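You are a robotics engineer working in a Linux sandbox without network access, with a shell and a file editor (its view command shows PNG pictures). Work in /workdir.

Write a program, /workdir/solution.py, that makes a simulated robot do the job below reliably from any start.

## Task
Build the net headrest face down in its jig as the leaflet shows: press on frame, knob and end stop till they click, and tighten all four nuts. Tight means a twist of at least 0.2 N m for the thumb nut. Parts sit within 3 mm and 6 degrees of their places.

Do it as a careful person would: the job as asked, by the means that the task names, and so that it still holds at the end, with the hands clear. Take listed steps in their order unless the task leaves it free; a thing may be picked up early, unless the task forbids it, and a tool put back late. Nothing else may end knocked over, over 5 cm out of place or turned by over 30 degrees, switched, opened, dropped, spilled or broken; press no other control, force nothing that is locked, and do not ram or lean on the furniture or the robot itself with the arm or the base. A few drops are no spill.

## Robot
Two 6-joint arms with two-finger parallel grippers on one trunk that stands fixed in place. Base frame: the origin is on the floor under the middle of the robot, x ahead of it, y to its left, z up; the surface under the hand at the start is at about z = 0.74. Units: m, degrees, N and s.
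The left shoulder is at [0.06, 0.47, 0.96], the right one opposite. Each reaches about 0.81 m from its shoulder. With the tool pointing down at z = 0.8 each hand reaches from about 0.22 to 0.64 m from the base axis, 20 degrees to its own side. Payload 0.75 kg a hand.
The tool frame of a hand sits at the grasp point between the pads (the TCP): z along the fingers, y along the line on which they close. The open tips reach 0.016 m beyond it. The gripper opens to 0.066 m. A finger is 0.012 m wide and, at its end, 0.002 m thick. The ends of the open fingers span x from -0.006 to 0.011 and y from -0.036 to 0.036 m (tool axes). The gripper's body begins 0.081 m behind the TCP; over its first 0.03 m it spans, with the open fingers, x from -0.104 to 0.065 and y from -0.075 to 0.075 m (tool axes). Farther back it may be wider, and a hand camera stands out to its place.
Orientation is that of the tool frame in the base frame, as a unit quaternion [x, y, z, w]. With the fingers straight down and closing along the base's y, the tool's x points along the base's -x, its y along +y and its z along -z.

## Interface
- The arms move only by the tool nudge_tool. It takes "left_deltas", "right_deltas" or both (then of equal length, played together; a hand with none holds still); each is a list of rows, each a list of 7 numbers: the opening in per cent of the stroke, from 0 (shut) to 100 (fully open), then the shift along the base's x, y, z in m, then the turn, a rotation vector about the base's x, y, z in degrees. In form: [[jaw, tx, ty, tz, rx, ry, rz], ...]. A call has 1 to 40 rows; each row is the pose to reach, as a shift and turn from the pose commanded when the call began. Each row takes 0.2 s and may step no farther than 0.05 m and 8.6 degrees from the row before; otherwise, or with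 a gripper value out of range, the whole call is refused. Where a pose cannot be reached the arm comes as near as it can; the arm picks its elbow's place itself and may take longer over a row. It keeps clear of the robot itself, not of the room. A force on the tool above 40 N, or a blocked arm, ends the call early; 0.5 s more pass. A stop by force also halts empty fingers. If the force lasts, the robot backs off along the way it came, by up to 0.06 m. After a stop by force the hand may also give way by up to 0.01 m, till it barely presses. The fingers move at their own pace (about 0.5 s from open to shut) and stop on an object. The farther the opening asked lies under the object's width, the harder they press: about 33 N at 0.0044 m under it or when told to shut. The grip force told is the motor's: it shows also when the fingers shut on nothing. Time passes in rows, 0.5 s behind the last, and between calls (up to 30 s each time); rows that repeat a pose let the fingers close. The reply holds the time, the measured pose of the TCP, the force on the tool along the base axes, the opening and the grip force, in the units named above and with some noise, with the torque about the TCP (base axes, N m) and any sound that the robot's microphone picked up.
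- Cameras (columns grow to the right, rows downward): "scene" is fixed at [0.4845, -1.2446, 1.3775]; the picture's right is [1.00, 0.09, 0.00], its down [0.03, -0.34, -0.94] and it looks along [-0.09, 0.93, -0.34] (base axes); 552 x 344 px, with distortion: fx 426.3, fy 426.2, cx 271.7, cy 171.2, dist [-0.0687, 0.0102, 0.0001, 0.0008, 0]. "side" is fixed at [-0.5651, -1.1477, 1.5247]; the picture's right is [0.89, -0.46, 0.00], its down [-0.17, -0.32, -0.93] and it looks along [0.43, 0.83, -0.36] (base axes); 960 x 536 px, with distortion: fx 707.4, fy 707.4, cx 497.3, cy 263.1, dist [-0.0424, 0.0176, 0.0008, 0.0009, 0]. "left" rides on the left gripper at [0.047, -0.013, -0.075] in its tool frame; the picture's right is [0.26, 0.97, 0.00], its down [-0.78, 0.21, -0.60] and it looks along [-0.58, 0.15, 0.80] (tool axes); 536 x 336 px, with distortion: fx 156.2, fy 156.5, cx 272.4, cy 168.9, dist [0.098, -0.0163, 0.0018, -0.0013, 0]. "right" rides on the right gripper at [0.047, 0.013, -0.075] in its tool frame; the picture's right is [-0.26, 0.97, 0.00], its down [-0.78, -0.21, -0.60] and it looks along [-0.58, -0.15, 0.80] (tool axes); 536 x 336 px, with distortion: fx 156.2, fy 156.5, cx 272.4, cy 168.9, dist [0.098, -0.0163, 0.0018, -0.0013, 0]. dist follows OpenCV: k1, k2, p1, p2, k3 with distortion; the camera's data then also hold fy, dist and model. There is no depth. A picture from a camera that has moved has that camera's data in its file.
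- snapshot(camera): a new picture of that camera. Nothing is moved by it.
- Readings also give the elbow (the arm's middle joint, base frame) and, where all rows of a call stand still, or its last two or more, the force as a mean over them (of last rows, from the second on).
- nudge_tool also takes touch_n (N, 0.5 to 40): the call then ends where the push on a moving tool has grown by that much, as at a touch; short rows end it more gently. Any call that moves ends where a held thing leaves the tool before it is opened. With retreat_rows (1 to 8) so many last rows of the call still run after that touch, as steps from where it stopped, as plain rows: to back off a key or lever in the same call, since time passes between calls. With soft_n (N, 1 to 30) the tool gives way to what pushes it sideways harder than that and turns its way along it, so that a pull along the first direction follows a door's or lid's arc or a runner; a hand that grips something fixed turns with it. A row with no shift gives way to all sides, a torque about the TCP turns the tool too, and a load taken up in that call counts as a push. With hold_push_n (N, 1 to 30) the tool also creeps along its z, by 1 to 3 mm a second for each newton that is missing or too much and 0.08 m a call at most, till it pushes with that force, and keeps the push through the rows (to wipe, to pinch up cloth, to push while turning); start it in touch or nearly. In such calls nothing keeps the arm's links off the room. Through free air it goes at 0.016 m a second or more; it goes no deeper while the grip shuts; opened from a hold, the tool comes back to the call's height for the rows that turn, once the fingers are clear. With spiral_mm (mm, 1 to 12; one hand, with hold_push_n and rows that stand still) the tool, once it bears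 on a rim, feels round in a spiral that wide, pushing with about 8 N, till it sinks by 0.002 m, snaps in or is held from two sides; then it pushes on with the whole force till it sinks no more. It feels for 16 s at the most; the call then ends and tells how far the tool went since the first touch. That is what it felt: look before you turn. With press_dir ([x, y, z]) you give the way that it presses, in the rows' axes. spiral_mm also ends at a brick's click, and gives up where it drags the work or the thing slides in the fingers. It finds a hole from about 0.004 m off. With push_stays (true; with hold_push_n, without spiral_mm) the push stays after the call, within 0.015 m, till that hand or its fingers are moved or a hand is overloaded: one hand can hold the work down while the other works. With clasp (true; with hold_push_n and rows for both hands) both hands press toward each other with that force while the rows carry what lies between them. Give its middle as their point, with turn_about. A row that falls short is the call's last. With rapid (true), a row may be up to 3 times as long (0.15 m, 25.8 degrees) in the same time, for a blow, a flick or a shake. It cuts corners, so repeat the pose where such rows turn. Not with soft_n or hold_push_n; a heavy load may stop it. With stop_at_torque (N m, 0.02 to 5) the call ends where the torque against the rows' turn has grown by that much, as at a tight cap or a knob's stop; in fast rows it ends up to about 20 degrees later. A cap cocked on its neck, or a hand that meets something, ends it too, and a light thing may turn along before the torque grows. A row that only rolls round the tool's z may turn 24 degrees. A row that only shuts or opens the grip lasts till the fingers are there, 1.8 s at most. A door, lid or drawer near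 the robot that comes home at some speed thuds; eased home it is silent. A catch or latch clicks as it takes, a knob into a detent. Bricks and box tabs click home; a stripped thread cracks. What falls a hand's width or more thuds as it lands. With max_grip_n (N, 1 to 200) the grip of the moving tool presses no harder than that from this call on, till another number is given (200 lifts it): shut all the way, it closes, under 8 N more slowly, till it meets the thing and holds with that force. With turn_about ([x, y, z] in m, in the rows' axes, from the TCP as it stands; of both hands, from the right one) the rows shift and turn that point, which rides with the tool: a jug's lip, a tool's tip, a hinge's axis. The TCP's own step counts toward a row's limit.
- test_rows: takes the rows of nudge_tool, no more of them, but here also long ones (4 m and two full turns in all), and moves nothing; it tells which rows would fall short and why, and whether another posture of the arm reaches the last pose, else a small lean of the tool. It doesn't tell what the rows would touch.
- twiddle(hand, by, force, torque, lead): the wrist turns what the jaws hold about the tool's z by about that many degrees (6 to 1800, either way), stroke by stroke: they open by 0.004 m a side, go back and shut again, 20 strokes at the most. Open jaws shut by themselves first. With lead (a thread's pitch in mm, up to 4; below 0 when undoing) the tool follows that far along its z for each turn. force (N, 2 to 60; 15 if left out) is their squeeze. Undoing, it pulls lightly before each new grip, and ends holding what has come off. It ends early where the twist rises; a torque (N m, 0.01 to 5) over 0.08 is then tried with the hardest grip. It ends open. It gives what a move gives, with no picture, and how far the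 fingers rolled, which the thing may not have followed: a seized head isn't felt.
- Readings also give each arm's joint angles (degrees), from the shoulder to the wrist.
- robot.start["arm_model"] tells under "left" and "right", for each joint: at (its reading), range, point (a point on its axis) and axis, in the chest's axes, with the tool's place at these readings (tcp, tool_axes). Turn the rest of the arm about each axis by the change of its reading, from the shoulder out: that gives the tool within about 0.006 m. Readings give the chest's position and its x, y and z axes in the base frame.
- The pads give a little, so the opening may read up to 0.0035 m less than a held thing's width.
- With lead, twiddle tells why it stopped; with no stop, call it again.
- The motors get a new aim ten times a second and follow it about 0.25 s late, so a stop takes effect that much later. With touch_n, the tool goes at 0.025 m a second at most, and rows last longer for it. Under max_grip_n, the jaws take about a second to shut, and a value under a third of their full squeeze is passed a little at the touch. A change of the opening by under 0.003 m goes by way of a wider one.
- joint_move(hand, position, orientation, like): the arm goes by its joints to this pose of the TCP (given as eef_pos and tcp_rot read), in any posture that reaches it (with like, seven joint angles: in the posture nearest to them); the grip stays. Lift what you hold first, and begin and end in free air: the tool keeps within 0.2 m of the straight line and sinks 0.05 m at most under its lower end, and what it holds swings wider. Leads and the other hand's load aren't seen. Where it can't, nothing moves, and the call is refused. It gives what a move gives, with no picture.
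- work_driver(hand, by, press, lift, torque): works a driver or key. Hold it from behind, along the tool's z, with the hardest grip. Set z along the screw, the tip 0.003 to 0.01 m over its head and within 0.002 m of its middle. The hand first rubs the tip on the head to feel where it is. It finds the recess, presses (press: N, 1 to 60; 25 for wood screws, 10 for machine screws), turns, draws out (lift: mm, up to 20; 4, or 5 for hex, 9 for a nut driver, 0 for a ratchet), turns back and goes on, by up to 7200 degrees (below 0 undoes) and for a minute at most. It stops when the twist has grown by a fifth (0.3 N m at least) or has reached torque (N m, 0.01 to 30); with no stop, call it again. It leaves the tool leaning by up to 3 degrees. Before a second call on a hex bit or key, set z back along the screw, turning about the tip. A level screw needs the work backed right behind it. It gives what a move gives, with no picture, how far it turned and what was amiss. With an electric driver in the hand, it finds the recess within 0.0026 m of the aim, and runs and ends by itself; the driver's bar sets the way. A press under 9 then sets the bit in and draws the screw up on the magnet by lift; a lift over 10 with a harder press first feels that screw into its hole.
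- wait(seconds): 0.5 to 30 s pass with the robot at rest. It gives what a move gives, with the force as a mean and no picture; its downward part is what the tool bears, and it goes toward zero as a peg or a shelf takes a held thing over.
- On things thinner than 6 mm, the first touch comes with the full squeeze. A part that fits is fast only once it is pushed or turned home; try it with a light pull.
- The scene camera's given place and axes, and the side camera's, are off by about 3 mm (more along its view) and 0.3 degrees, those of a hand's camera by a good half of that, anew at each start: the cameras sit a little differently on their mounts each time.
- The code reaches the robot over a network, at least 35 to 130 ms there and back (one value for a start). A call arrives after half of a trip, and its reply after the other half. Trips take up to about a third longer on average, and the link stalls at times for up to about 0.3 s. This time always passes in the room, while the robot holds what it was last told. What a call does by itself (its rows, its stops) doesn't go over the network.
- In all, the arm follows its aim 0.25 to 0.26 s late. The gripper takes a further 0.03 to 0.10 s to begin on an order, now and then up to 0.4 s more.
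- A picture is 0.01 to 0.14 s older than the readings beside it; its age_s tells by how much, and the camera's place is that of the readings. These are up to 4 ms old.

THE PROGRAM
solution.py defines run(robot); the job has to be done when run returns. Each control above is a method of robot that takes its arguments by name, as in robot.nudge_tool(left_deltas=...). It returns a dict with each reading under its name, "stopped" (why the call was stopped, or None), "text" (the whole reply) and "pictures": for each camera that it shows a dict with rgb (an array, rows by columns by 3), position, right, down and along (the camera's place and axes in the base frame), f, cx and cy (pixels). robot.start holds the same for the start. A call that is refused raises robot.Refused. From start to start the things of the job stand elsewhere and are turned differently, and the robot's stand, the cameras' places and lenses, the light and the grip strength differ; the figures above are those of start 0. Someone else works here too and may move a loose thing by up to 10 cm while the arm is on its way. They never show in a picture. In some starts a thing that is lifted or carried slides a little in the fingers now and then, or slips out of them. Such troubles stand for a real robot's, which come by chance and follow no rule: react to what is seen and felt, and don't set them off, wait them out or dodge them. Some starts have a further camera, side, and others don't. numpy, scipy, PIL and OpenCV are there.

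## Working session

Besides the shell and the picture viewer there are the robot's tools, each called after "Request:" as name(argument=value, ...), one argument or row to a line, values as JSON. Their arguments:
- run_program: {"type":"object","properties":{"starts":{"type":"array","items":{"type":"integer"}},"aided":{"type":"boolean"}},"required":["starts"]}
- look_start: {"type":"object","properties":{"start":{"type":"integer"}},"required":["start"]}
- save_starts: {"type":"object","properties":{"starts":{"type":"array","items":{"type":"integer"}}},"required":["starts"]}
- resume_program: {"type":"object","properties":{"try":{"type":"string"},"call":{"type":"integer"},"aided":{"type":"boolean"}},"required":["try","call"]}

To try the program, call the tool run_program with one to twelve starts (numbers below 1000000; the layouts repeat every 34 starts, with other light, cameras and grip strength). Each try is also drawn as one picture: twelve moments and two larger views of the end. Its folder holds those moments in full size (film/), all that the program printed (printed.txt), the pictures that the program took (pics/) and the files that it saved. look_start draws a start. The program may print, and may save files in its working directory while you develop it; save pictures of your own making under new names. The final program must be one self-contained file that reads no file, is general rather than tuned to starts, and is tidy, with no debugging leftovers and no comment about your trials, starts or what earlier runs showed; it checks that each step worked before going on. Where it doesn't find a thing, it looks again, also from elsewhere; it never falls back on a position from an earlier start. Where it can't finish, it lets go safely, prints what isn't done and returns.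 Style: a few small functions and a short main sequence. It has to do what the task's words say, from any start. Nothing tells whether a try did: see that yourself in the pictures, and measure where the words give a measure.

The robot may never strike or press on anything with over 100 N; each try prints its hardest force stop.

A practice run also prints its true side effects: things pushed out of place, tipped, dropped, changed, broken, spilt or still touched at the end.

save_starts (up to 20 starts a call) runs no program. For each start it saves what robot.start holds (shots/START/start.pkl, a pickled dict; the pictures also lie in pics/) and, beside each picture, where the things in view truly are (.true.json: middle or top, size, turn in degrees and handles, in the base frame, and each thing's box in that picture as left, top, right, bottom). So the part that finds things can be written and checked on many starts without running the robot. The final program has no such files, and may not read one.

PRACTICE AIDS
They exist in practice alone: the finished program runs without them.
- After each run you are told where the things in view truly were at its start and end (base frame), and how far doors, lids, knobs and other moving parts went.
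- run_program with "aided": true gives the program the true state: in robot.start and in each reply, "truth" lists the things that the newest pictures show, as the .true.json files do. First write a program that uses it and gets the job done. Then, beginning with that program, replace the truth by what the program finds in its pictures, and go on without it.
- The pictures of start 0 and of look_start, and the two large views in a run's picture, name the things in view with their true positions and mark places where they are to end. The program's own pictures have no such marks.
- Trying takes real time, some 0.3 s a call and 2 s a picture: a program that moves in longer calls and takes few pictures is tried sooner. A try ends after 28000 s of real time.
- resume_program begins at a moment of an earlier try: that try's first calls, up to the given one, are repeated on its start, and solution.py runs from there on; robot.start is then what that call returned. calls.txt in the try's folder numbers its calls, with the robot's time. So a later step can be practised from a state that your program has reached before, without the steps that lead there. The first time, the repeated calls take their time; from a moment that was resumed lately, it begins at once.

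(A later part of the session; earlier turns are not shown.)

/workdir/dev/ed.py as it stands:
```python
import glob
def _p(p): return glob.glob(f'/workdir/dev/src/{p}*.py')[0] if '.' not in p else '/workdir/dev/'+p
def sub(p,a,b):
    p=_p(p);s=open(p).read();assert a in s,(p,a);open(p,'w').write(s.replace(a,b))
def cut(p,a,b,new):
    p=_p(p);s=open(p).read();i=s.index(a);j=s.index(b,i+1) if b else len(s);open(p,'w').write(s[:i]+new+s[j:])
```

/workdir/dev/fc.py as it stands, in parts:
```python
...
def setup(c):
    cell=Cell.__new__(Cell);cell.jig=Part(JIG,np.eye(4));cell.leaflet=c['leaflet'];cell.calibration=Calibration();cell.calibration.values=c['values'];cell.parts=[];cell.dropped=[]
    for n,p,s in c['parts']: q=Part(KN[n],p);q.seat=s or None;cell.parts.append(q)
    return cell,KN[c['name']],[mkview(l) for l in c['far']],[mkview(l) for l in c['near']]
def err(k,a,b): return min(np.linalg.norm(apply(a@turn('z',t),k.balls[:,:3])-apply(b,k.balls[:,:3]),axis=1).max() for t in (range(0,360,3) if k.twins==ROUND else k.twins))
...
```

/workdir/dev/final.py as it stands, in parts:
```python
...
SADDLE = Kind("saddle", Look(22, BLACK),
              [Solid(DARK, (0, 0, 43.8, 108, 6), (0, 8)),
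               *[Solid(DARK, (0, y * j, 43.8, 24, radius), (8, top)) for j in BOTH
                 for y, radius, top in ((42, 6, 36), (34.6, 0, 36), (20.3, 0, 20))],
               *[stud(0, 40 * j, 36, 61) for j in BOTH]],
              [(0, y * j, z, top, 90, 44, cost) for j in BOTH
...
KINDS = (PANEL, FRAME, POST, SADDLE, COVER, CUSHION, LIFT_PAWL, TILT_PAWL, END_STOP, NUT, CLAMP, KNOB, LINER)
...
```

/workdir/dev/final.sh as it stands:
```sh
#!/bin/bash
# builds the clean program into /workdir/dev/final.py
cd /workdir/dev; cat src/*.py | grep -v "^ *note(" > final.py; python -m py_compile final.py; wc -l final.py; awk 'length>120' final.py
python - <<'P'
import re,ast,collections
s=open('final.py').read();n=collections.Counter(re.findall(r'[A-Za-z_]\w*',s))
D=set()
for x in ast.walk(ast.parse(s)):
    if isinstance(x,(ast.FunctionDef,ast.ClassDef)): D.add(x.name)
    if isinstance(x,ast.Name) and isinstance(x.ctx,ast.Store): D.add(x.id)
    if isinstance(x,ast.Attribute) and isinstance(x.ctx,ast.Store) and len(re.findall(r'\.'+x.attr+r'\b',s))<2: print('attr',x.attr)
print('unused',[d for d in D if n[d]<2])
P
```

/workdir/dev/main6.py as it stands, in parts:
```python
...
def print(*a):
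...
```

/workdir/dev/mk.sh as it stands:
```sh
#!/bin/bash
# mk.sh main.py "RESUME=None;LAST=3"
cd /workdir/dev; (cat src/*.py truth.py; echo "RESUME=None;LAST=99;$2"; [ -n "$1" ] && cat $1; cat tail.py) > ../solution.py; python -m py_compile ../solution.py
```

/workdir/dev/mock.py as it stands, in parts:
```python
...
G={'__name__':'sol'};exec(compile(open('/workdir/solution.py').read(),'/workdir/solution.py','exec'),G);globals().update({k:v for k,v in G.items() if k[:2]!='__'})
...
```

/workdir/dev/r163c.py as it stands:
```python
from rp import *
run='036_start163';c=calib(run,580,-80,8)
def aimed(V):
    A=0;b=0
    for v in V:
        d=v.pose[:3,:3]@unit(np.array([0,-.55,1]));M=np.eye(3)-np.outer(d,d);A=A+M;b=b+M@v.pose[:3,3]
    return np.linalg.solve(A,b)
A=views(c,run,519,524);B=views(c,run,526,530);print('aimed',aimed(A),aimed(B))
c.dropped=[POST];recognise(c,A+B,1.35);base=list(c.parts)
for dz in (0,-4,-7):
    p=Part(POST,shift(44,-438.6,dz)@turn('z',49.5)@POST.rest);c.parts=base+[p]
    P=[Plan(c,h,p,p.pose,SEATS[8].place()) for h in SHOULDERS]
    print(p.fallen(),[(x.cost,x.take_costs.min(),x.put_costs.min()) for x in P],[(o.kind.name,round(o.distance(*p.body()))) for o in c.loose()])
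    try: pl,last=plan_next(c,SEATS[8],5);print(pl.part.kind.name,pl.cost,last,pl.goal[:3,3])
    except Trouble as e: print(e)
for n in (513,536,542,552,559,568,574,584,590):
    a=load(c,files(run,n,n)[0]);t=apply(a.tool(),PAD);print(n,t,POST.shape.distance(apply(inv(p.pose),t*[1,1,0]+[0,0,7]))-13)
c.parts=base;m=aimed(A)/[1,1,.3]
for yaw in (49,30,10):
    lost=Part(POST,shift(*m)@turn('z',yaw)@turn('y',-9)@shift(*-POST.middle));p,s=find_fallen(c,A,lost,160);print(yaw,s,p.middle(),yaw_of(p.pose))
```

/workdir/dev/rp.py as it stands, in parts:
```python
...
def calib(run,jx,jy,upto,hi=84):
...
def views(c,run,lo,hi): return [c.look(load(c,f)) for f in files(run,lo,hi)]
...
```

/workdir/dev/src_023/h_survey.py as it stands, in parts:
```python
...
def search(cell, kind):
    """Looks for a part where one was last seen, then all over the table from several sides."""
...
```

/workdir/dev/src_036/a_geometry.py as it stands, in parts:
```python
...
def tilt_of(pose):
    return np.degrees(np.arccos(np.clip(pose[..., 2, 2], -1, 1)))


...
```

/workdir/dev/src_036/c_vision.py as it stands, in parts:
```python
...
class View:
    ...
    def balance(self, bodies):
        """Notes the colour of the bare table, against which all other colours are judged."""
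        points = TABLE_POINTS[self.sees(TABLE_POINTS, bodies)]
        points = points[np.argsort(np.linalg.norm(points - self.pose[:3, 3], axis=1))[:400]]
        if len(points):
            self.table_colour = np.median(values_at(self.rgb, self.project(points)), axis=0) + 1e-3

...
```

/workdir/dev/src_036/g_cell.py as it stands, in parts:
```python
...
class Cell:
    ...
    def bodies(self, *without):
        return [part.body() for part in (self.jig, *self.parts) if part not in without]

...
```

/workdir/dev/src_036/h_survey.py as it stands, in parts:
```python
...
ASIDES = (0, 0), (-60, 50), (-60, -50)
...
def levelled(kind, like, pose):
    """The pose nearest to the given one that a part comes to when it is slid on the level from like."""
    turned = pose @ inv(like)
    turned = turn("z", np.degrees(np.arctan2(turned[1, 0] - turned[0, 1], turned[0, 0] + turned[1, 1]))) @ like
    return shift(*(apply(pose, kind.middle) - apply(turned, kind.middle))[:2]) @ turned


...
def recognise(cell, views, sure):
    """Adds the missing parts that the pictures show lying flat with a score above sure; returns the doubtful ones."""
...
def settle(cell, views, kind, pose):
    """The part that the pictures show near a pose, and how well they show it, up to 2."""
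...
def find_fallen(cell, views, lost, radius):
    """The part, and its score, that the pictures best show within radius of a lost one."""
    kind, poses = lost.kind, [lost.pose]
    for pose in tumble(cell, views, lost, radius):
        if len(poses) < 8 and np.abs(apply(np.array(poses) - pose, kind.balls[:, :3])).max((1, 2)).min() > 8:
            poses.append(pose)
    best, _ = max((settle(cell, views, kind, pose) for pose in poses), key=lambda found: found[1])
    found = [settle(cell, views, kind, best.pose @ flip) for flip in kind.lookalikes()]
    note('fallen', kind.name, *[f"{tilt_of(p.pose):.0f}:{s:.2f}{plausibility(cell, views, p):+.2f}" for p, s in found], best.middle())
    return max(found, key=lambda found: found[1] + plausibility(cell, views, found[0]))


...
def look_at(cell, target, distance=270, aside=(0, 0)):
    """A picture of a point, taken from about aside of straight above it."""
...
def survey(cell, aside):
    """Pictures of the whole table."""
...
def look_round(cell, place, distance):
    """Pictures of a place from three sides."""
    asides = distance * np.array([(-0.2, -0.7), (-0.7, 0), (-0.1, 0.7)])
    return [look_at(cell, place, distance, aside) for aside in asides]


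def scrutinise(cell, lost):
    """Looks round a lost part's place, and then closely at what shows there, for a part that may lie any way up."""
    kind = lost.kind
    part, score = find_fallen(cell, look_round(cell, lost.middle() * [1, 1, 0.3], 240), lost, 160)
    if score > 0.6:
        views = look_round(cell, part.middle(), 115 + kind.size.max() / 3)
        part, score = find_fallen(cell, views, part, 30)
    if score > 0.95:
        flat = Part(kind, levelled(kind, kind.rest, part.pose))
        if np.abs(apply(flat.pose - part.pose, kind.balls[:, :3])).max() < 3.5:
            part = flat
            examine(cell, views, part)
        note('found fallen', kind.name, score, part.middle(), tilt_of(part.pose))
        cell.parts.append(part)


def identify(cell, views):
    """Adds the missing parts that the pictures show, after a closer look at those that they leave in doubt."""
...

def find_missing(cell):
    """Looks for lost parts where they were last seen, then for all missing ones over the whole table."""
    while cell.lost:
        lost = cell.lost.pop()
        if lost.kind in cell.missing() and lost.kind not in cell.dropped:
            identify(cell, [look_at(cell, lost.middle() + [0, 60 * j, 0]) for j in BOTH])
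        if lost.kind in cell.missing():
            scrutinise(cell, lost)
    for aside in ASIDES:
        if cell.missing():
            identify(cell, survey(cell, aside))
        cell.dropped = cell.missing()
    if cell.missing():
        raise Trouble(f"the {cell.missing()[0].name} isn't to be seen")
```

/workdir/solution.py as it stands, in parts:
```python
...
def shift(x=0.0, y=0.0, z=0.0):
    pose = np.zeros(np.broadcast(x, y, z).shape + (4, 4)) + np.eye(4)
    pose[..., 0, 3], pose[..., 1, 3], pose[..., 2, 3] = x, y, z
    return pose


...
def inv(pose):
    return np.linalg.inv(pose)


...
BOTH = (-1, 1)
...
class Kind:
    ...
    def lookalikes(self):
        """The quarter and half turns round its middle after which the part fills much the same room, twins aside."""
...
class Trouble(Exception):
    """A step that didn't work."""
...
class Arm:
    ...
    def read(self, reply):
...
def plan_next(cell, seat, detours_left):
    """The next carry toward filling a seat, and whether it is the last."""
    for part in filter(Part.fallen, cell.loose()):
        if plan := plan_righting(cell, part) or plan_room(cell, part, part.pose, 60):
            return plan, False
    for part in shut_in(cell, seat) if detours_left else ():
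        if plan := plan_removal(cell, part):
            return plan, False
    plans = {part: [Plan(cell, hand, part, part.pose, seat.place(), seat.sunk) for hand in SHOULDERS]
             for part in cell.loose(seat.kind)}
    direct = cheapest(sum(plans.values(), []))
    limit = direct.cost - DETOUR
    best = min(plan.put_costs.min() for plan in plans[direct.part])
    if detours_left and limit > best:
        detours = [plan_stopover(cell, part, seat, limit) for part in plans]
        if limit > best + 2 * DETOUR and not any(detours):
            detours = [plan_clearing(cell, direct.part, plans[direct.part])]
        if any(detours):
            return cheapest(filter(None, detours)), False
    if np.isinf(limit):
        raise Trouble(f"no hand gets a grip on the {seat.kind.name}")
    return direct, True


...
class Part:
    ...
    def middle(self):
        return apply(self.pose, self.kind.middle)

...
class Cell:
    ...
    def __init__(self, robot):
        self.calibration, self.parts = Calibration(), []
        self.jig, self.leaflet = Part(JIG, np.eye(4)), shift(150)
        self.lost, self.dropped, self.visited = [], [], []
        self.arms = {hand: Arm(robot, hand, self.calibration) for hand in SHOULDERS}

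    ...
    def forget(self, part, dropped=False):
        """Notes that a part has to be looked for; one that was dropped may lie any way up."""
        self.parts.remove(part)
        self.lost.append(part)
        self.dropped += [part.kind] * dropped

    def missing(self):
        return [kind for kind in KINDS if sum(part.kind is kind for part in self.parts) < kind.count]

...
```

```bash
cd /workdir/dev; cat > e38.py <<'P'
from ed import *
sub('h_survey','''    found = [settle(cell, views, kind, best.pose @ flip) for flip in kind.lookalikes()]
''','''    rivals = [best.pose @ flip for flip in kind.lookalikes()]
    rivals += [levelled(kind, kind.rest, pose) for pose in rivals if pose[2, 2] > 0.7]
    found = [settle(cell, views, kind, pose) for pose in rivals]
''')
sub('h_survey','''    kind = lost.kind
    part, score = find_fallen(cell, look_round(cell, lost.middle() * [1, 1, 0.3], 240), lost, 160)
    if score > 0.6:
''','''    kind = lost.kind
    sure = max(0.95 - 0.06 * cell.vain_searches, 0.96 - min(kind.size.max(), 120) / 500)
    part, score = find_fallen(cell, look_round(cell, lost.middle() * [1, 1, 0.3], 240), lost, 160)
    if score > sure - 0.35:
''')
sub('h_survey','''    if score > 0.95:
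        flat''','''    if score > sure:
        flat''')
s=open('src/h_survey.py').read();a=s.index('def find_missing(cell):')
s=s[:a]+'''def search(cell):
    """Looks for lost parts round where they were last seen, then for all missing ones over the whole table."""
    aside = ASIDES[cell.vain_searches % len(ASIDES)]
    for lost in cell.lost[::-1]:
        if lost.kind in cell.missing() and lost.kind not in cell.dropped:
            identify(cell, [look_at(cell, lost.middle() + [0, 60 * j, 0]) for j in BOTH])
        if lost.kind in cell.missing():
            scrutinise(cell, Part(lost.kind, inv(shift(*aside)) @ lost.pose))
    if cell.missing():
        identify(cell, survey(cell, aside))


def find_missing(cell):
    """Searches till all parts are known; each search in vain makes the next look from elsewhere and ask for less."""
    for _ in range(2):
        search(cell)
        cell.dropped = cell.missing()
        cell.lost = [lost for lost in cell.lost if lost.kind in cell.missing()]
        cell.vain_searches = cell.vain_searches + 1 if cell.missing() else 0
    if cell.missing():
        raise Trouble(f"the {cell.missing()[0].name} isn't to be seen")


'''
open('src/h_survey.py','w').write(s)
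sub('g_cell','self.lost, self.dropped, self.visited = [], [], []','self.lost, self.dropped, self.visited, self.vain_searches = [], [], [], 0')
sub('f_plan','''    if np.isinf(limit):
        raise''','''    if np.isinf(limit):
        cell.forget(direct.part, dropped=True)
        raise''')
P
python e38.py; diff -r src src_036 | head -90
./mk.sh main6.py "TIGHT=1;AIDED=0;MODES={}"; (python mock.py 0 > /tmp/mock.out 2>&1 &) ; sleep 3; cp final_036.py ../solution.py; python r163c.py | tail -6; ls ../runs/*/dump* 2>/dev/null | tail -3; sed -n 1,40p fc.py
```

```text
diff -r src/f_plan.py src_036/f_plan.py
300d299
<         cell.forget(direct.part, dropped=True)
diff -r src/g_cell.py src_036/g_cell.py
35c35
<         self.lost, self.dropped, self.visited, self.vain_searches = [], [], [], 0
---
>         self.lost, self.dropped, self.visited = [], [], []
diff -r src/h_survey.py src_036/h_survey.py
270,272c270
<     rivals = [best.pose @ flip for flip in kind.lookalikes()]
<     rivals += [levelled(kind, kind.rest, pose) for pose in rivals if pose[2, 2] > 0.7]
<     found = [settle(cell, views, kind, pose) for pose in rivals]
---
>     found = [settle(cell, views, kind, best.pose @ flip) for flip in kind.lookalikes()]
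374d371
<     sure = max(0.95 - 0.06 * cell.vain_searches, 0.96 - min(kind.size.max(), 120) / 500)
376c373
<     if score > sure - 0.35:
---
>     if score > 0.6:
379c376
<     if score > sure:
---
>     if score > 0.95:
404,407c401,404
< def search(cell):
<     """Looks for lost parts round where they were last seen, then for all missing ones over the whole table."""
<     aside = ASIDES[cell.vain_searches % len(ASIDES)]
<     for lost in cell.lost[::-1]:
---
> def find_missing(cell):
>     """Looks for lost parts where they were last seen, then for all missing ones over the whole table."""
>     while cell.lost:
>         lost = cell.lost.pop()
411,419c408,411
<             scrutinise(cell, Part(lost.kind, inv(shift(*aside)) @ lost.pose))
<     if cell.missing():
<         identify(cell, survey(cell, aside))
< 
< 
< def find_missing(cell):
<     """Searches till all parts are known; each search in vain makes the next look from elsewhere and ask for less."""
<     for _ in range(2):
<         search(cell)
---
>             scrutinise(cell, lost)
>     for aside in ASIDES:
>         if cell.missing():
>             identify(cell, survey(cell, aside))
421,422d412
<         cell.lost = [lost for lost in cell.lost if lost.kind in cell.missing()]
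<         cell.vain_searches = cell.vain_searches + 1 if cell.missing() else 0
fallen post 9:1.35-0.00 8:0.11-0.00 170:0.38-0.26 176:0.43-0.26 9:1.35-0.00 5:0.67-0.00 [  43.9  -438.85    9.88]
49 1.3531813114401607 [  43.94 -438.87    9.82] 49.182582096445884
fallen post 9:1.35-0.00 8:0.11-0.00 170:0.39-0.26 176:0.43-0.26 9:1.35-0.00 5:0.67-0.00 [  43.9  -438.85    9.88]
30 1.353464789372594 [  43.92 -438.87    9.85] 49.173854264454135
fallen post 172:1.23-0.26 174:0.93-0.26 4:0.98-0.00 6:0.50-0.00 8:0.95-0.00 5:0.75-0.00 [  36.08 -446.35   31.38]
10 0.9776907405842648 [  40.46 -442.16   20.1 ] 48.830512327326105
from dv import *
import os
def cases(runs=((24,39),(24,44),(24,45))):
    C=[]
    for r,s in runs:
        L=log(r,s);V={l['call']:l for l in L if l['kind']=='view'}
        for c in L:
            if c['kind']=='case':
                for k in ('far','near'): c[k]=[dict(V[n],pose=p) for n,p in c[k]]
                c['id']=f"{s}/{c['call']}";C.append(c)
    return C
def setup(c):
    cell=Cell.__new__(Cell);cell.jig=Part(JIG,np.eye(4));cell.leaflet=c['leaflet'];cell.calibration=Calibration();cell.calibration.values=c['values'];cell.parts=[];cell.dropped=[]
    for n,p,s in c['parts']: q=Part(KN[n],p);q.seat=s or None;cell.parts.append(q)
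    return cell,KN[c['name']],[mkview(l) for l in c['far']],[mkview(l) for l in c['near']]
def err(k,a,b): return min(np.linalg.norm(apply(a@turn('z',t),k.balls[:,:3])-apply(b,k.balls[:,:3]),axis=1).max() for t in (range(0,360,3) if k.twins==ROUND else k.twins))
if not os.path.exists('cases.pkl'): pickle.dump(cases(),open('cases.pkl','wb'))
C=pickle.load(open('cases.pkl','rb'))
def crop(v,k,pose,n=200,draw=None):
    px=v.project(apply(pose,k.balls[:,:3]));c=(px.max(0)+px.min(0))/2;z=n/(np.ptp(px,axis=0).max()*1.3+14)
    im=cv2.warpAffine((255*(v.rgb/255)**0.8).astype('u1'),np.array([[z,0,n/2-z*c[0]],[0,z,n/2-z*c[1]]]),(n,n),flags=cv2.INTER_CUBIC)
    if draw is not None:
        for u in ((v.project(v.outline(k.shape,draw)[:,:3])-c)*z+n/2).round().astype(int): cv2.circle(im,tuple(map(int,u)),0,(255,255,0),-1)
    return im
if __name__=='__main__':
    for i,c in enumerate(C): print(i,c['id'],c['name'],len(c['far']),apply(c['pose'],KN[c['name']].middle).round(),c['t']['tilt'],'%.0f'%tilt_of(c['pose']),'from',apply(c['lost'],KN[c['name']].middle).round())
```

```bash
cd /workdir/dev; pkill -f mock.py; cat > e39.py <<'P'
from ed import *
sub('h_survey','''    rivals = [best.pose @ flip for flip in kind.lookalikes()]
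    rivals += [levelled(kind, kind.rest, pose) for pose in rivals if pose[2, 2] > 0.7]
    found = [settle(cell, views, kind, pose) for pose in rivals]
''','''    flat = [part.pose for part in recognise(cell, views, np.inf)
            if part.kind is kind and np.abs(part.middle() - lost.middle())[:2].max() < radius]
    found = [settle(cell, views, kind, pose) for pose in [*best.pose @ kind.lookalikes(), *flat[:2]]]
''')
P
python e39.py; python r163c.py | tail -2; sed -n 1,20p dv.py; cat > fq.py <<'P'
import sys,time
from fc import *
import fc,dv
part=int(sys.argv[1]);G=find_fallen.__globals__;rec=G['recognise'];G['note']=lambda *a,**k:0
for i,c in list(enumerate(C))[part::2][:14]:
    cell,k,A,B=setup(c);cell.dropped=[k];o=[]
    for v in A+B: v.balance(cell.bodies())
    tb=G['tumble'];lost=Part(k,shift(6,-5)@c['pose']);T=tb(cell,B,lost,30);G['tumble']=lambda *a:T
    for r in (lambda *a:[],rec):
        G['recognise']=r;t=time.process_time();p,s=find_fallen(cell,B,lost,30);o.append('%.2f e%.1f t%.0f cpu%.1f'%(s,err(k,p.pose,c['pose']),tilt_of(p.pose),time.process_time()-t))
    G['tumble']=tb;print(i,k.name,'%.0f'%tilt_of(c['pose']),o,flush=True)
P
export OMP_NUM_THREADS=1 OPENBLAS_NUM_THREADS=1; timeout 100 python fq.py 0 > /tmp/q0 2>&1 & timeout 100 python fq.py 1 >/tmp/q1 2>&1; wait; cat /tmp/q0 /tmp/q1
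```

```text
fallen post 172:1.23-0.26 174:0.93-0.26 4:0.98-0.00 6:0.50-0.00 9:1.35-0.00 11:0.63-0.00 [  36.08 -446.35   31.38]
10 1.353042839256483 [  43.92 -438.86    9.86] 49.169411812128345
from lib import *
KN={k.name:k for k in (JIG,*KINDS)}
def log(run,st='*'):
    f=open(sorted(glob.glob(f'/workdir/runs/{run:03d}_start{st}/log.pkl')+glob.glob(f'/workdir/runs/{run:03d}_start{st}_*/log.pkl'))[0],'rb');L=[]
    while True:
        try: L.append(pickle.load(f))
        except Exception: return L
def mkview(l):
    v=View(dict(rgb=cv2.imdecode(l['png'],1),f=l['focal'][0],fy=l['focal'][1],cx=l['centre'][0],cy=l['centre'][1],dist=l['lens']),l['pose']);v.free=cv2.imdecode(l['free'],0);v.l=l;return v
def B(b): return [(KN[n].shape,p) for n,p in b]
def show(L,call,size=(480,330),which=None,draw=True,pad=25,box=None):
    l=[l for l in L if l['kind']=='view' and l['call']<=call][-1];v=mkview(l);F=[f for f in L if f['kind']=='fit' and f['pic']==l['call']];P=[];txt=str(l['call'])
    for f in F:
        v.pose=f['pose'];P.append(v.project(v.outline(*[(s,f['move']@p) for s,p in B(f['bodies'])][0],B(f['others']))[:,:3]));txt+=' %s %.2f'%(f['bodies'][0][0].split()[-1],f['share'])
    lo,hi=np.zeros(2),np.array([536.,336])
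    if which is not None and len(P)>which and len(P[which]): lo,hi=P[which].min(0)-pad,P[which].max(0)+pad
    if box: lo,hi=np.array(box[:2],float),np.array(box[2:],float)
    k=(np.array(size)/(hi-lo)).min();o=np.array(size)/2-k*(lo+hi)/2
    im=cv2.warpAffine((255*(v.rgb/255)**0.75).astype('u1'),np.array([[k,0,o[0]],[0,k,o[1]]]),size,flags=cv2.INTER_CUBIC)
    for p,c in zip(P*draw,itertools.cycle([(255,255,0),(0,255,0),(255,0,255),(0,255,255)])):
0 net panel 1 ['1.72 e0.3 t1 cpu3.3', '1.72 e0.3 t1 cpu7.0']
2 cushion 3 ['1.64 e1.4 t4 cpu0.6', '1.64 e1.4 t4 cpu3.5']
4 liner 1 ['1.49 e0.3 t2 cpu0.8', '1.49 e0.3 t2 cpu3.3']
6 lift pawl 180 ['1.57 e0.1 t179 cpu0.6', '1.57 e0.1 t179 cpu2.9']
8 cover 38 ['1.16 e0.1 t38 cpu0.6', '1.16 e0.1 t38 cpu3.1']
10 thumb nut 89 ['1.35 e0.2 t88 cpu0.9', '1.35 e0.2 t88 cpu3.0']
12 frame 16 ['1.27 e0.7 t16 cpu2.5', '1.27 e0.7 t16 cpu7.3']
14 saddle 94 ['1.42 e0.1 t94 cpu1.0', '1.42 e0.1 t94 cpu3.5']
16 post 9 ['1.63 e0.7 t9 cpu2.1', '1.63 e0.7 t9 cpu6.0']
1 net panel 0 ['1.24 e0.1 t0 cpu1.5', '1.24 e0.1 t0 cpu4.9']
3 frame 20 ['1.28 e0.1 t20 cpu3.9', '1.28 e0.1 t20 cpu8.0']
5 saddle 0 ['1.64 e0.1 t0 cpu1.0', '1.64 e0.1 t0 cpu3.6']
7 clamp 5 ['1.10 e1.4 t7 cpu1.5', '1.10 e1.4 t7 cpu4.5']
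9 thumb nut 180 ['1.27 e0.3 t180 cpu0.9', '1.27 e0.3 t180 cpu3.1']
11 cushion 6 ['1.79 e0.2 t6 cpu0.8', '1.79 e0.2 t6 cpu3.0']
13 liner 0 ['1.78 e0.2 t1 cpu0.6', '1.78 e0.2 t1 cpu2.8']
15 lift pawl 1 ['1.75 e0.1 t2 cpu1.1', '1.75 e0.1 t2 cpu3.6']
17 clamp 24 ['1.52 e1.9 t27 cpu1.4', '1.52 e1.9 t27 cpu4.4']
```

```bash
cd /workdir/dev; export OMP_NUM_THREADS=1 OPENBLAS_NUM_THREADS=1; ./mk.sh main6.py "TIGHT=1;AIDED=0;MODES={}"; python mock.py 0 > /tmp/mock.out 2>&1 & sleep 4; ./final.sh; cp final.py ../solution.py; cat > r167b.py <<'P'
from rp import *
run='036_start167';c=calib(run,581,-179,6);c.vain_searches=0
far=views(c,run,499,504);other=[views(c,run,n,n)[0] for n in (545,594,636)];sv=views(c,run,507,535)
for k in KINDS:
    while k is not SADDLE and k in c.missing(): c.parts.append(Part(k,shift(200,590)@k.rest))
c.lost=[Part(SADDLE,shift(-170,0,90))];c.dropped=[SADDLE]
G['look_round']=lambda cell,place,d:(print('look',place,d),far if cell.vain_searches==0 else other)[1]
G['survey']=lambda cell,aside:print('survey',aside);G['identify']=lambda *a:0
for i in range(3):
    try: find_missing(c);print('ok',c.lost,c.dropped,c.vain_searches);break
    except Trouble as e: print(e)
P
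python r167b.py; wait; tail -5 /tmp/mock.out; cmp final.py ../solution.py
```

```text
2045 final.py
attr __doc__
unused []
sightings 21 [ 577.82 -177.63   -0.15]
look [-170.      0.     36.15] 240
fallen saddle 4:1.09-0.00 169:0.20-0.17 13:0.21-0.00 [-81.38 -10.57  83.41]
look [-81.38 -10.57  83.41] 151.0
fallen saddle 4:1.09-0.00 168:0.21-0.17 [-81.38 -10.57  83.41]
found fallen saddle 1.087459243291576 [-81.38 -10.57  83.41] 4.157745476689291
ok [] [] 0
783 1795s ALL DONE
mock 0 done at 1801 s, cpu 76
```

```bash
cd /workdir/dev; cp final.py final_037.py; rm -rf src_037; cp -r src src_037; cmp final.py ../solution.py && echo same; grep -n "note(\|DEV\|dump(\|open(" ../solution.py
```

```text
same
```

Request:
run_program(
  starts=[180,181,182,183,184,185],
)

```text
start 180: the program ran to its end; ended at 2383 s after 935 calls; force stops 0; side effects: none; picture: runs/037_start180/film.png
truly, at the start (base frame, m): net panel middle [0.619, 0.29, 0.751], turned -2.0 degrees; neck cushion middle [0.59, -0.272, 0.751], turned 2.0 degrees; tilt pawl middle [0.301, -0.091, 0.747], turned 133.0 degrees; collar saddle middle [0.607, -0.197, 0.77], turned 159.0 degrees; lift pawl middle [0.361, -0.194, 0.746], turned -26.0 degrees; headrest post middle [0.533, -0.375, 0.752], turned -90.0 degrees; collar cover middle [0.429, -0.237, 0.746], turned -91.0 degrees; pivot liner middle [0.356, -0.312, 0.748], turned -108.0 degrees; pivot clamp middle [0.472, 0.192, 0.746], turned 15.0 degrees; pivot liner middle [0.348, 0.032, 0.748], turned -90.0 degrees; pivot clamp middle [0.379, 0.236, 0.746], turned 55.0 degrees; headrest frame middle [0.508, 0.449, 0.769], turned 3.0 degrees; coat knob middle [0.305, 0.369, 0.754], turned 136.0 degrees; end stop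 middle [0.469, -0.464, 0.747], turned -40.0 degrees; thumb nut middle [0.381, -0.083, 0.747], turned -99.0 degrees; thumb nut middle [0.441, -0.124, 0.747], turned 104.0 degrees
truly, at the end (base frame, m): net panel middle [0.58, 0.019, 0.761], turned -90.0 degrees; neck cushion middle [0.552, 0.019, 0.763], turned 90.0 degrees; tilt pawl middle [0.559, 0.019, 0.79], turned 89.0 degrees; collar saddle middle [0.43, 0.019, 0.826], turned -90.0 degrees; lift pawl middle [0.43, 0.019, 0.81], turned -90.0 degrees; headrest post middle [0.447, 0.019, 0.813], turned -90.0 degrees; collar cover middle [0.43, 0.019, 0.839], turned 90.0 degrees; pivot liner middle [0.538, -0.021, 0.791], turned 90.0 degrees; pivot clamp middle [0.537, -0.033, 0.805], turned -90.0 degrees; pivot liner middle [0.538, 0.06, 0.791], turned -90.0 degrees; pivot clamp middle [0.539, 0.072, 0.805], turned 89.0 degrees; headrest frame middle [0.58, 0.019, 0.795], turned -90.0 degrees; coat knob middle [0.488, 0.019, 0.846], turned 16.0 degrees; end stop middle [0.36, 0.02, 0.84], turned -40.0 degrees; thumb nut middle [0.538, -0.044, 0.819], turned -88.0 degrees; thumb nut middle [0.43, -0.021, 0.852], turned -140.0 degrees

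start 181: the program ran to its end; ended at 2157 s after 845 calls; force stops 0; side effects: none; picture: runs/037_start181/film.png
truly, at the start (base frame, m): net panel middle [0.41, 0.3, 0.751], turned -2.0 degrees; neck cushion middle [0.53, -0.231, 0.751], turned 177.0 degrees; tilt pawl middle [0.373, -0.175, 0.747], turned 27.0 degrees; collar saddle middle [0.526, -0.132, 0.771], turned -11.0 degrees; lift pawl middle [0.26, -0.333, 0.746], turned 152.0 degrees; headrest post middle [0.433, -0.325, 0.752], turned -90.0 degrees; collar cover middle [0.26, -0.097, 0.746], turned 5.0 degrees; pivot liner middle [0.324, -0.174, 0.748], turned 85.0 degrees; pivot clamp middle [0.338, 0.175, 0.747], turned -94.0 degrees; pivot liner middle [0.418, -0.126, 0.748], turned 36.0 degrees; pivot clamp middle [0.236, 0.286, 0.746], turned 146.0 degrees; headrest frame middle [0.425, 0.462, 0.769], turned 4.0 degrees; coat knob middle [0.243, 0.057, 0.754], turned 121.0 degrees; end stop middle [0.276, -0.234, 0.747], turned 168.0 degrees; thumb nut middle [0.286, 0.194, 0.747], turned -74.0 degrees; thumb nut middle [0.248, -0.024, 0.747], turned -64.0 degrees
truly, at the end (base frame, m): net panel middle [0.481, 0.069, 0.761], turned -90.0 degrees; neck cushion middle [0.453, 0.069, 0.763], turned -90.0 degrees; collar saddle middle [0.33, 0.07, 0.826], turned 90.0 degrees; headrest post middle [0.348, 0.069, 0.813], turned -90.0 degrees; collar cover middle [0.331, 0.069, 0.839], turned -90.0 degrees; pivot liner middle [0.438, 0.029, 0.791], turned -90.0 degrees; pivot clamp middle [0.439, 0.017, 0.805], turned -88.0 degrees; pivot liner middle [0.438, 0.109, 0.791], turned 90.0 degrees; pivot clamp middle [0.438, 0.122, 0.805], turned 90.0 degrees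; headrest frame middle [0.481, 0.069, 0.795], turned -90.0 degrees; coat knob middle [0.388, 0.069, 0.846], turned -38.0 degrees; end stop middle [0.26, 0.07, 0.84], turned 27.0 degrees; thumb nut middle [0.438, 0.005, 0.819], turned -50.0 degrees; thumb nut middle [0.33, 0.03, 0.852], turned 97.0 degrees; thumb nut middle [0.439, 0.133, 0.819], turned -41.0 degrees; thumb nut middle [0.33, 0.11, 0.852], turned -5.0 degrees

start 182: the program ran to its end; ended at 2863 s after 1114 calls; force stops 0; side effects: none; picture: runs/037_start182/film.png
truly, at the start (base frame, m): net panel middle [0.463, 0.296, 0.751], turned 4.0 degrees; neck cushion middle [0.597, -0.214, 0.751], turned -10.0 degrees; tilt pawl middle [0.336, -0.264, 0.747], turned 131.0 degrees; collar saddle middle [0.469, -0.141, 0.77], turned 177.0 degrees; lift pawl middle [0.336, -0.167, 0.746], turned -7.0 degrees; headrest post middle [0.483, -0.325, 0.752], turned -90.0 degrees; collar cover middle [0.602, -0.44, 0.746], turned -15.0 degrees; pivot liner middle [0.303, -0.051, 0.748], turned 82.0 degrees; pivot clamp middle [0.299, 0.218, 0.746], turned 84.0 degrees; pivot liner middle [0.275, -0.242, 0.748], turned 86.0 degrees; pivot clamp middle [0.269, 0.011, 0.746], turned 108.0 degrees; headrest frame middle [0.445, 0.516, 0.769], turned -21.0 degrees; coat knob middle [0.317, 0.139, 0.754], turned 14.0 degrees; end stop middle [0.381, -0.078, 0.747], turned -11.0 degrees; thumb nut middle [0.359, -0.016, 0.747], turned 35.0 degrees; thumb nut middle [0.278, -0.144, 0.747], turned -58.0 degrees
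truly, at the end (base frame, m): net panel middle [0.53, 0.071, 0.761], turned -91.0 degrees; neck cushion middle [0.503, 0.072, 0.763], turned -91.0 degrees; tilt pawl middle [0.508, 0.071, 0.79], turned 89.0 degrees; collar saddle middle [0.38, 0.071, 0.826], turned -91.0 degrees; lift pawl middle [0.381, 0.07, 0.81], turned 90.0 degrees; headrest post middle [0.397, 0.071, 0.813], turned -91.0 degrees; collar cover middle [0.381, 0.07, 0.839], turned -91.0 degrees; pivot liner middle [0.487, 0.031, 0.791], turned 89.0 degrees; pivot clamp middle [0.488, 0.124, 0.805], turned 89.0 degrees; pivot liner middle [0.488, 0.111, 0.791], turned -91.0 degrees; pivot clamp middle [0.487, 0.018, 0.805], turned -91.0 degrees; headrest frame middle [0.53, 0.071, 0.795], turned -91.0 degrees; coat knob middle [0.438, 0.07, 0.846], turned 94.0 degrees; end stop middle [0.31, 0.072, 0.84], turned 26.0 degrees; thumb nut middle [0.381, 0.111, 0.852], turned 16.0 degrees; thumb nut middle [0.379, 0.031, 0.852], turned 124.0 degrees
Trying again: the tilt pawl isn't where it was
Trying again: the right arm was held up (stopped in row 5 (right hand): the held thing left the tool; the commanded pose is now the measured one)

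start 183: the program ran to its end; ended at 2365 s after 933 calls; force stops 0; side effects: none; picture: runs/037_start183/film.png
truly, at the start (base frame, m): net panel middle [0.522, 0.274, 0.751], turned -2.0 degrees; neck cushion middle [0.572, -0.285, 0.751], turned 2.0 degrees; tilt pawl middle [0.353, -0.048, 0.747], turned 4.0 degrees; collar saddle middle [0.634, -0.199, 0.77], turned 164.0 degrees; lift pawl middle [0.398, -0.088, 0.746], turned -7.0 degrees; headrest post middle [0.533, -0.375, 0.752], turned -90.0 degrees; collar cover middle [0.489, -0.18, 0.746], turned 154.0 degrees; pivot liner middle [0.457, -0.059, 0.748], turned 62.0 degrees; pivot clamp middle [0.447, 0.149, 0.747], turned -102.0 degrees; pivot liner middle [0.332, 0.096, 0.748], turned -80.0 degrees; pivot clamp middle [0.376, 0.149, 0.746], turned 144.0 degrees; headrest frame middle [0.531, 0.48, 0.769], turned 29.0 degrees; coat knob middle [0.3, 0.033, 0.754], turned -161.0 degrees; end stop middle [0.322, -0.163, 0.747], turned 91.0 degrees; thumb nut middle [0.347, 0.208, 0.747], turned -121.0 degrees; thumb nut middle [0.339, -0.208, 0.747], turned -130.0 degrees
truly, at the end (base frame, m): net panel middle [0.581, 0.019, 0.761], turned -90.0 degrees; neck cushion middle [0.552, 0.018, 0.763], turned 89.0 degrees; tilt pawl middle [0.56, 0.019, 0.79], turned 90.0 degrees; collar saddle middle [0.43, 0.02, 0.826], turned -90.0 degrees; lift pawl middle [0.431, 0.02, 0.81], turned -90.0 degrees; headrest post middle [0.448, 0.02, 0.813], turned -91.0 degrees; collar cover middle [0.431, 0.02, 0.839], turned -90.0 degrees; pivot liner middle [0.539, 0.059, 0.791], turned -90.0 degrees; pivot clamp middle [0.538, -0.032, 0.805], turned -90.0 degrees; pivot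 liner middle [0.538, -0.021, 0.791], turned -90.0 degrees; pivot clamp middle [0.539, 0.072, 0.805], turned 90.0 degrees; headrest frame middle [0.581, 0.019, 0.795], turned -90.0 degrees; coat knob middle [0.489, 0.019, 0.846], turned 138.0 degrees; end stop middle [0.361, 0.021, 0.84], turned 90.0 degrees; thumb nut middle [0.431, 0.06, 0.852], turned -127.0 degrees; thumb nut middle [0.43, -0.02, 0.852], turned 18.0 degrees

start 184: the program ran to its end; ended at 2258 s after 909 calls; force stops 0; side effects: none; picture: runs/037_start184/film.png
truly, at the start (base frame, m): net panel middle [0.512, 0.263, 0.751], turned 0.0 degrees; neck cushion middle [0.498, -0.199, 0.751], turned -7.0 degrees; tilt pawl middle [0.474, -0.283, 0.747], turned -114.0 degrees; collar saddle middle [0.705, -0.211, 0.77], turned 5.0 degrees; lift pawl middle [0.359, -0.323, 0.746], turned 114.0 degrees; headrest post middle [0.533, -0.375, 0.752], turned -90.0 degrees; collar cover middle [0.363, -0.098, 0.746], turned 124.0 degrees; pivot liner middle [0.335, 0.179, 0.748], turned 157.0 degrees; pivot clamp middle [0.366, 0.395, 0.746], turned -158.0 degrees; pivot liner middle [0.418, 0.175, 0.748], turned 60.0 degrees; pivot clamp middle [0.353, 0.11, 0.746], turned 142.0 degrees; headrest frame middle [0.606, 0.451, 0.769], turned 15.0 degrees; coat knob middle [0.306, 0.327, 0.754], turned 50.0 degrees; end stop middle [0.393, -0.38, 0.747], turned 1.0 degrees; thumb nut middle [0.418, 0.126, 0.747], turned -20.0 degrees; thumb nut middle [0.3, -0.001, 0.747], turned -73.0 degrees
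truly, at the end (base frame, m): net panel middle [0.58, 0.019, 0.761], turned -91.0 degrees; neck cushion middle [0.551, 0.02, 0.763], turned 90.0 degrees; tilt pawl middle [0.558, 0.019, 0.79], turned 90.0 degrees; collar saddle middle [0.43, 0.019, 0.826], turned 90.0 degrees; lift pawl middle [0.43, 0.019, 0.81], turned -90.0 degrees; headrest post middle [0.448, 0.019, 0.813], turned -91.0 degrees; collar cover middle [0.43, 0.019, 0.839], turned 90.0 degrees; pivot liner middle [0.539, 0.06, 0.791], turned -90.0 degrees; pivot clamp middle [0.539, 0.072, 0.805], turned 90.0 degrees; pivot liner middle [0.538, -0.02, 0.791], turned 89.0 degrees; pivot clamp middle [0.538, -0.033, 0.805], turned -90.0 degrees; headrest frame middle [0.58, 0.019, 0.795], turned -91.0 degrees; coat knob middle [0.488, 0.019, 0.846], turned -50.0 degrees; end stop middle [0.36, 0.021, 0.84], turned -79.0 degrees; thumb nut middle [0.539, 0.084, 0.819], turned 81.0 degrees; thumb nut middle [0.43, 0.059, 0.852], turned -137.0 degrees

start 185: the program ran to its end; ended at 2269 s after 883 calls; force stops 0; side effects: none; picture: runs/037_start185/film.png
truly, at the start (base frame, m): net panel middle [0.503, 0.196, 0.751], turned 3.0 degrees; neck cushion middle [0.394, -0.546, 0.751], turned -156.0 degrees; tilt pawl middle [0.33, -0.397, 0.747], turned 33.0 degrees; collar saddle middle [0.589, -0.255, 0.77], turned -179.0 degrees; lift pawl middle [0.357, -0.291, 0.746], turned 172.0 degrees; headrest post middle [0.483, -0.425, 0.752], turned -90.0 degrees; collar cover middle [0.453, -0.275, 0.746], turned 82.0 degrees; pivot liner middle [0.339, -0.207, 0.748], turned 101.0 degrees; pivot clamp middle [0.321, -0.095, 0.746], turned 144.0 degrees; pivot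 liner middle [0.439, -0.183, 0.748], turned -115.0 degrees; pivot clamp middle [0.358, 0.094, 0.746], turned 172.0 degrees; headrest frame middle [0.469, 0.448, 0.769], turned -59.0 degrees; coat knob middle [0.29, 0.19, 0.754], turned 7.0 degrees; end stop middle [0.379, -0.131, 0.747], turned -40.0 degrees; thumb nut middle [0.314, 0.029, 0.747], turned -108.0 degrees; thumb nut middle [0.283, -0.351, 0.747], turned -77.0 degrees
truly, at the end (base frame, m): net panel middle [0.53, -0.03, 0.761], turned -90.0 degrees; neck cushion middle [0.503, -0.031, 0.763], turned 89.0 degrees; tilt pawl middle [0.509, -0.031, 0.79], turned 90.0 degrees; collar saddle middle [0.381, -0.03, 0.826], turned -90.0 degrees; lift pawl middle [0.381, -0.03, 0.81], turned -90.0 degrees; headrest post middle [0.398, -0.03, 0.813], turned -91.0 degrees; collar cover middle [0.381, -0.03, 0.839], turned -90.0 degrees; pivot liner middle [0.489, 0.01, 0.791], turned -91.0 degrees; pivot clamp middle [0.489, 0.023, 0.805], turned 89.0 degrees; pivot liner middle [0.488, -0.07, 0.791], turned -91.0 degrees; pivot clamp middle [0.488, -0.082, 0.805], turned -91.0 degrees; headrest frame middle [0.53, -0.03, 0.795], turned -90.0 degrees; coat knob middle [0.439, -0.03, 0.846], turned -53.0 degrees; end stop middle [0.311, -0.029, 0.84], turned -80.0 degrees; thumb nut middle [0.381, 0.01, 0.852], turned -75.0 degrees; thumb nut middle [0.488, -0.094, 0.819], turned 33.0 degrees
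```

```bash
cd /workdir/runs; for d in 037_*; do echo $d $(stat -c %y $d/pics/003_left.png | cut -c12-19) $(stat -c %y $d/film.png | cut -c12-19) $(wc -l < $d/printed.txt); done; ps aux --sort=-%cpu | head -5 | cut -c1-160; uptime
```

```text
037_start180 00:00:00 00:00:00 0
037_start181 00:00:00 00:00:00 0
037_start182 00:00:00 00:00:00 2
037_start183 00:00:00 00:00:00 0
037_start184 00:00:00 00:00:00 0
037_start185 00:00:00 00:00:00 0
USER       PID %CPU %MEM    VSZ   RSS TTY      STAT START   TIME COMMAND
agent    15312  3.0  0.0   5764  3016 ?        S    19:22   0:00 bash /dev/fd/3
root      4032  0.7  0.0      0     0 ?        I    Dec22   9:10 [kdamond.0]
root         1  0.6  0.3  68164 14816 ?        S<Ll Dec22   9:03 /process_api --firecracker-init --addr 0.0.0.0:2024 --max-ws-buffer-size 32768 --block-local-co
 19:22:32 up 22:17,  0 users,  load average: 0.05, 0.05, 0.09
```

Request:
run_program(
  starts=[186,187],
)

```text
start 186: the program ran to its end; ended at 2141 s after 838 calls; force stops 0; side effects: none; picture: runs/038_start186/film.png
truly, at the start (base frame, m): net panel middle [0.43, 0.328, 0.751], turned 1.0 degrees; neck cushion middle [0.402, -0.224, 0.751], turned 174.0 degrees; tilt pawl middle [0.623, -0.411, 0.747], turned -80.0 degrees; collar saddle middle [0.56, -0.154, 0.77], turned -47.0 degrees; lift pawl middle [0.275, -0.4, 0.746], turned -56.0 degrees; headrest post middle [0.433, -0.325, 0.752], turned -90.0 degrees; collar cover middle [0.348, -0.117, 0.746], turned -60.0 degrees; pivot liner middle [0.214, -0.174, 0.748], turned -168.0 degrees; pivot clamp middle [0.365, 0.167, 0.746], turned 160.0 degrees; pivot liner middle [0.273, 0.082, 0.748], turned 165.0 degrees; pivot clamp middle [0.244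, 0.181, 0.746], turned 43.0 degrees; headrest frame middle [0.404, 0.533, 0.769], turned 162.0 degrees; coat knob middle [0.303, -0.023, 0.754], turned -7.0 degrees; end stop middle [0.251, -0.114, 0.747], turned 75.0 degrees; thumb nut middle [0.213, 0.26, 0.747], turned -165.0 degrees; thumb nut middle [0.262, -0.162, 0.747], turned -111.0 degrees
truly, at the end (base frame, m): net panel middle [0.48, 0.07, 0.761], turned -90.0 degrees; neck cushion middle [0.454, 0.071, 0.763], turned 90.0 degrees; tilt pawl middle [0.459, 0.07, 0.79], turned 90.0 degrees; collar saddle middle [0.33, 0.069, 0.826], turned 90.0 degrees; lift pawl middle [0.331, 0.07, 0.81], turned 90.0 degrees; headrest post middle [0.347, 0.07, 0.813], turned -90.0 degrees; collar cover middle [0.331, 0.069, 0.839], turned 90.0 degrees; pivot liner middle [0.438, 0.111, 0.791], turned 90.0 degrees; pivot clamp middle [0.438, 0.123, 0.805], turned 88.0 degrees; pivot liner middle [0.438, 0.03, 0.791], turned 90.0 degrees; pivot clamp middle [0.438, 0.018, 0.805], turned -90.0 degrees; headrest frame middle [0.48, 0.07, 0.795], turned -90.0 degrees; coat knob middle [0.388, 0.069, 0.846], turned -28.0 degrees; end stop middle [0.26, 0.07, 0.84], turned -65.0 degrees; thumb nut middle [0.33, 0.109, 0.852], turned -12.0 degrees; thumb nut middle [0.33, 0.029, 0.852], turned 12.0 degrees

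start 187: the program ran to its end; ended at 2364 s after 960 calls; force stops 0; side effects: none; picture: runs/038_start187/film.png
truly, at the start (base frame, m): net panel middle [0.504, 0.249, 0.751], turned -1.0 degrees; neck cushion middle [0.567, -0.289, 0.751], turned 178.0 degrees; tilt pawl middle [0.602, -0.171, 0.747], turned 26.0 degrees; collar saddle middle [0.679, -0.191, 0.77], turned 72.0 degrees; lift pawl middle [0.349, -0.075, 0.746], turned 165.0 degrees; headrest post middle [0.533, -0.375, 0.752], turned -90.0 degrees; collar cover middle [0.445, -0.198, 0.746], turned 3.0 degrees; pivot liner middle [0.448, -0.09, 0.748], turned 42.0 degrees; pivot clamp middle [0.333, 0.021, 0.746], turned 134.0 degrees; pivot liner middle [0.425, -0.262, 0.748], turned 19.0 degrees; pivot clamp middle [0.393, 0.377, 0.746], turned 51.0 degrees; headrest frame middle [0.624, 0.487, 0.769], turned 7.0 degrees; coat knob middle [0.35, 0.141, 0.754], turned 57.0 degrees; end stop middle [0.345, -0.18, 0.747], turned -161.0 degrees; thumb nut middle [0.331, 0.366, 0.747], turned -113.0 degrees; thumb nut middle [0.535, -0.178, 0.747], turned -155.0 degrees
truly, at the end (base frame, m): net panel middle [0.58, 0.02, 0.761], turned -90.0 degrees; neck cushion middle [0.553, 0.018, 0.763], turned -90.0 degrees; tilt pawl middle [0.559, 0.019, 0.79], turned 91.0 degrees; collar saddle middle [0.43, 0.019, 0.826], turned 90.0 degrees; lift pawl middle [0.431, 0.02, 0.81], turned 90.0 degrees; headrest post middle [0.447, 0.019, 0.813], turned -90.0 degrees; collar cover middle [0.431, 0.019, 0.839], turned 90.0 degrees; pivot liner middle [0.537, 0.059, 0.791], turned 90.0 degrees; pivot clamp middle [0.538, -0.033, 0.805], turned -89.0 degrees; pivot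 liner middle [0.538, -0.02, 0.791], turned -90.0 degrees; pivot clamp middle [0.538, 0.071, 0.805], turned 88.0 degrees; headrest frame middle [0.58, 0.02, 0.795], turned -90.0 degrees; coat knob middle [0.487, 0.019, 0.846], turned 17.0 degrees; end stop middle [0.359, 0.019, 0.84], turned -161.0 degrees; thumb nut middle [0.538, 0.083, 0.819], turned -16.0 degrees; thumb nut middle [0.538, -0.045, 0.819], turned -99.0 degrees
Trying again: the right camera doesn't make out the jig
```

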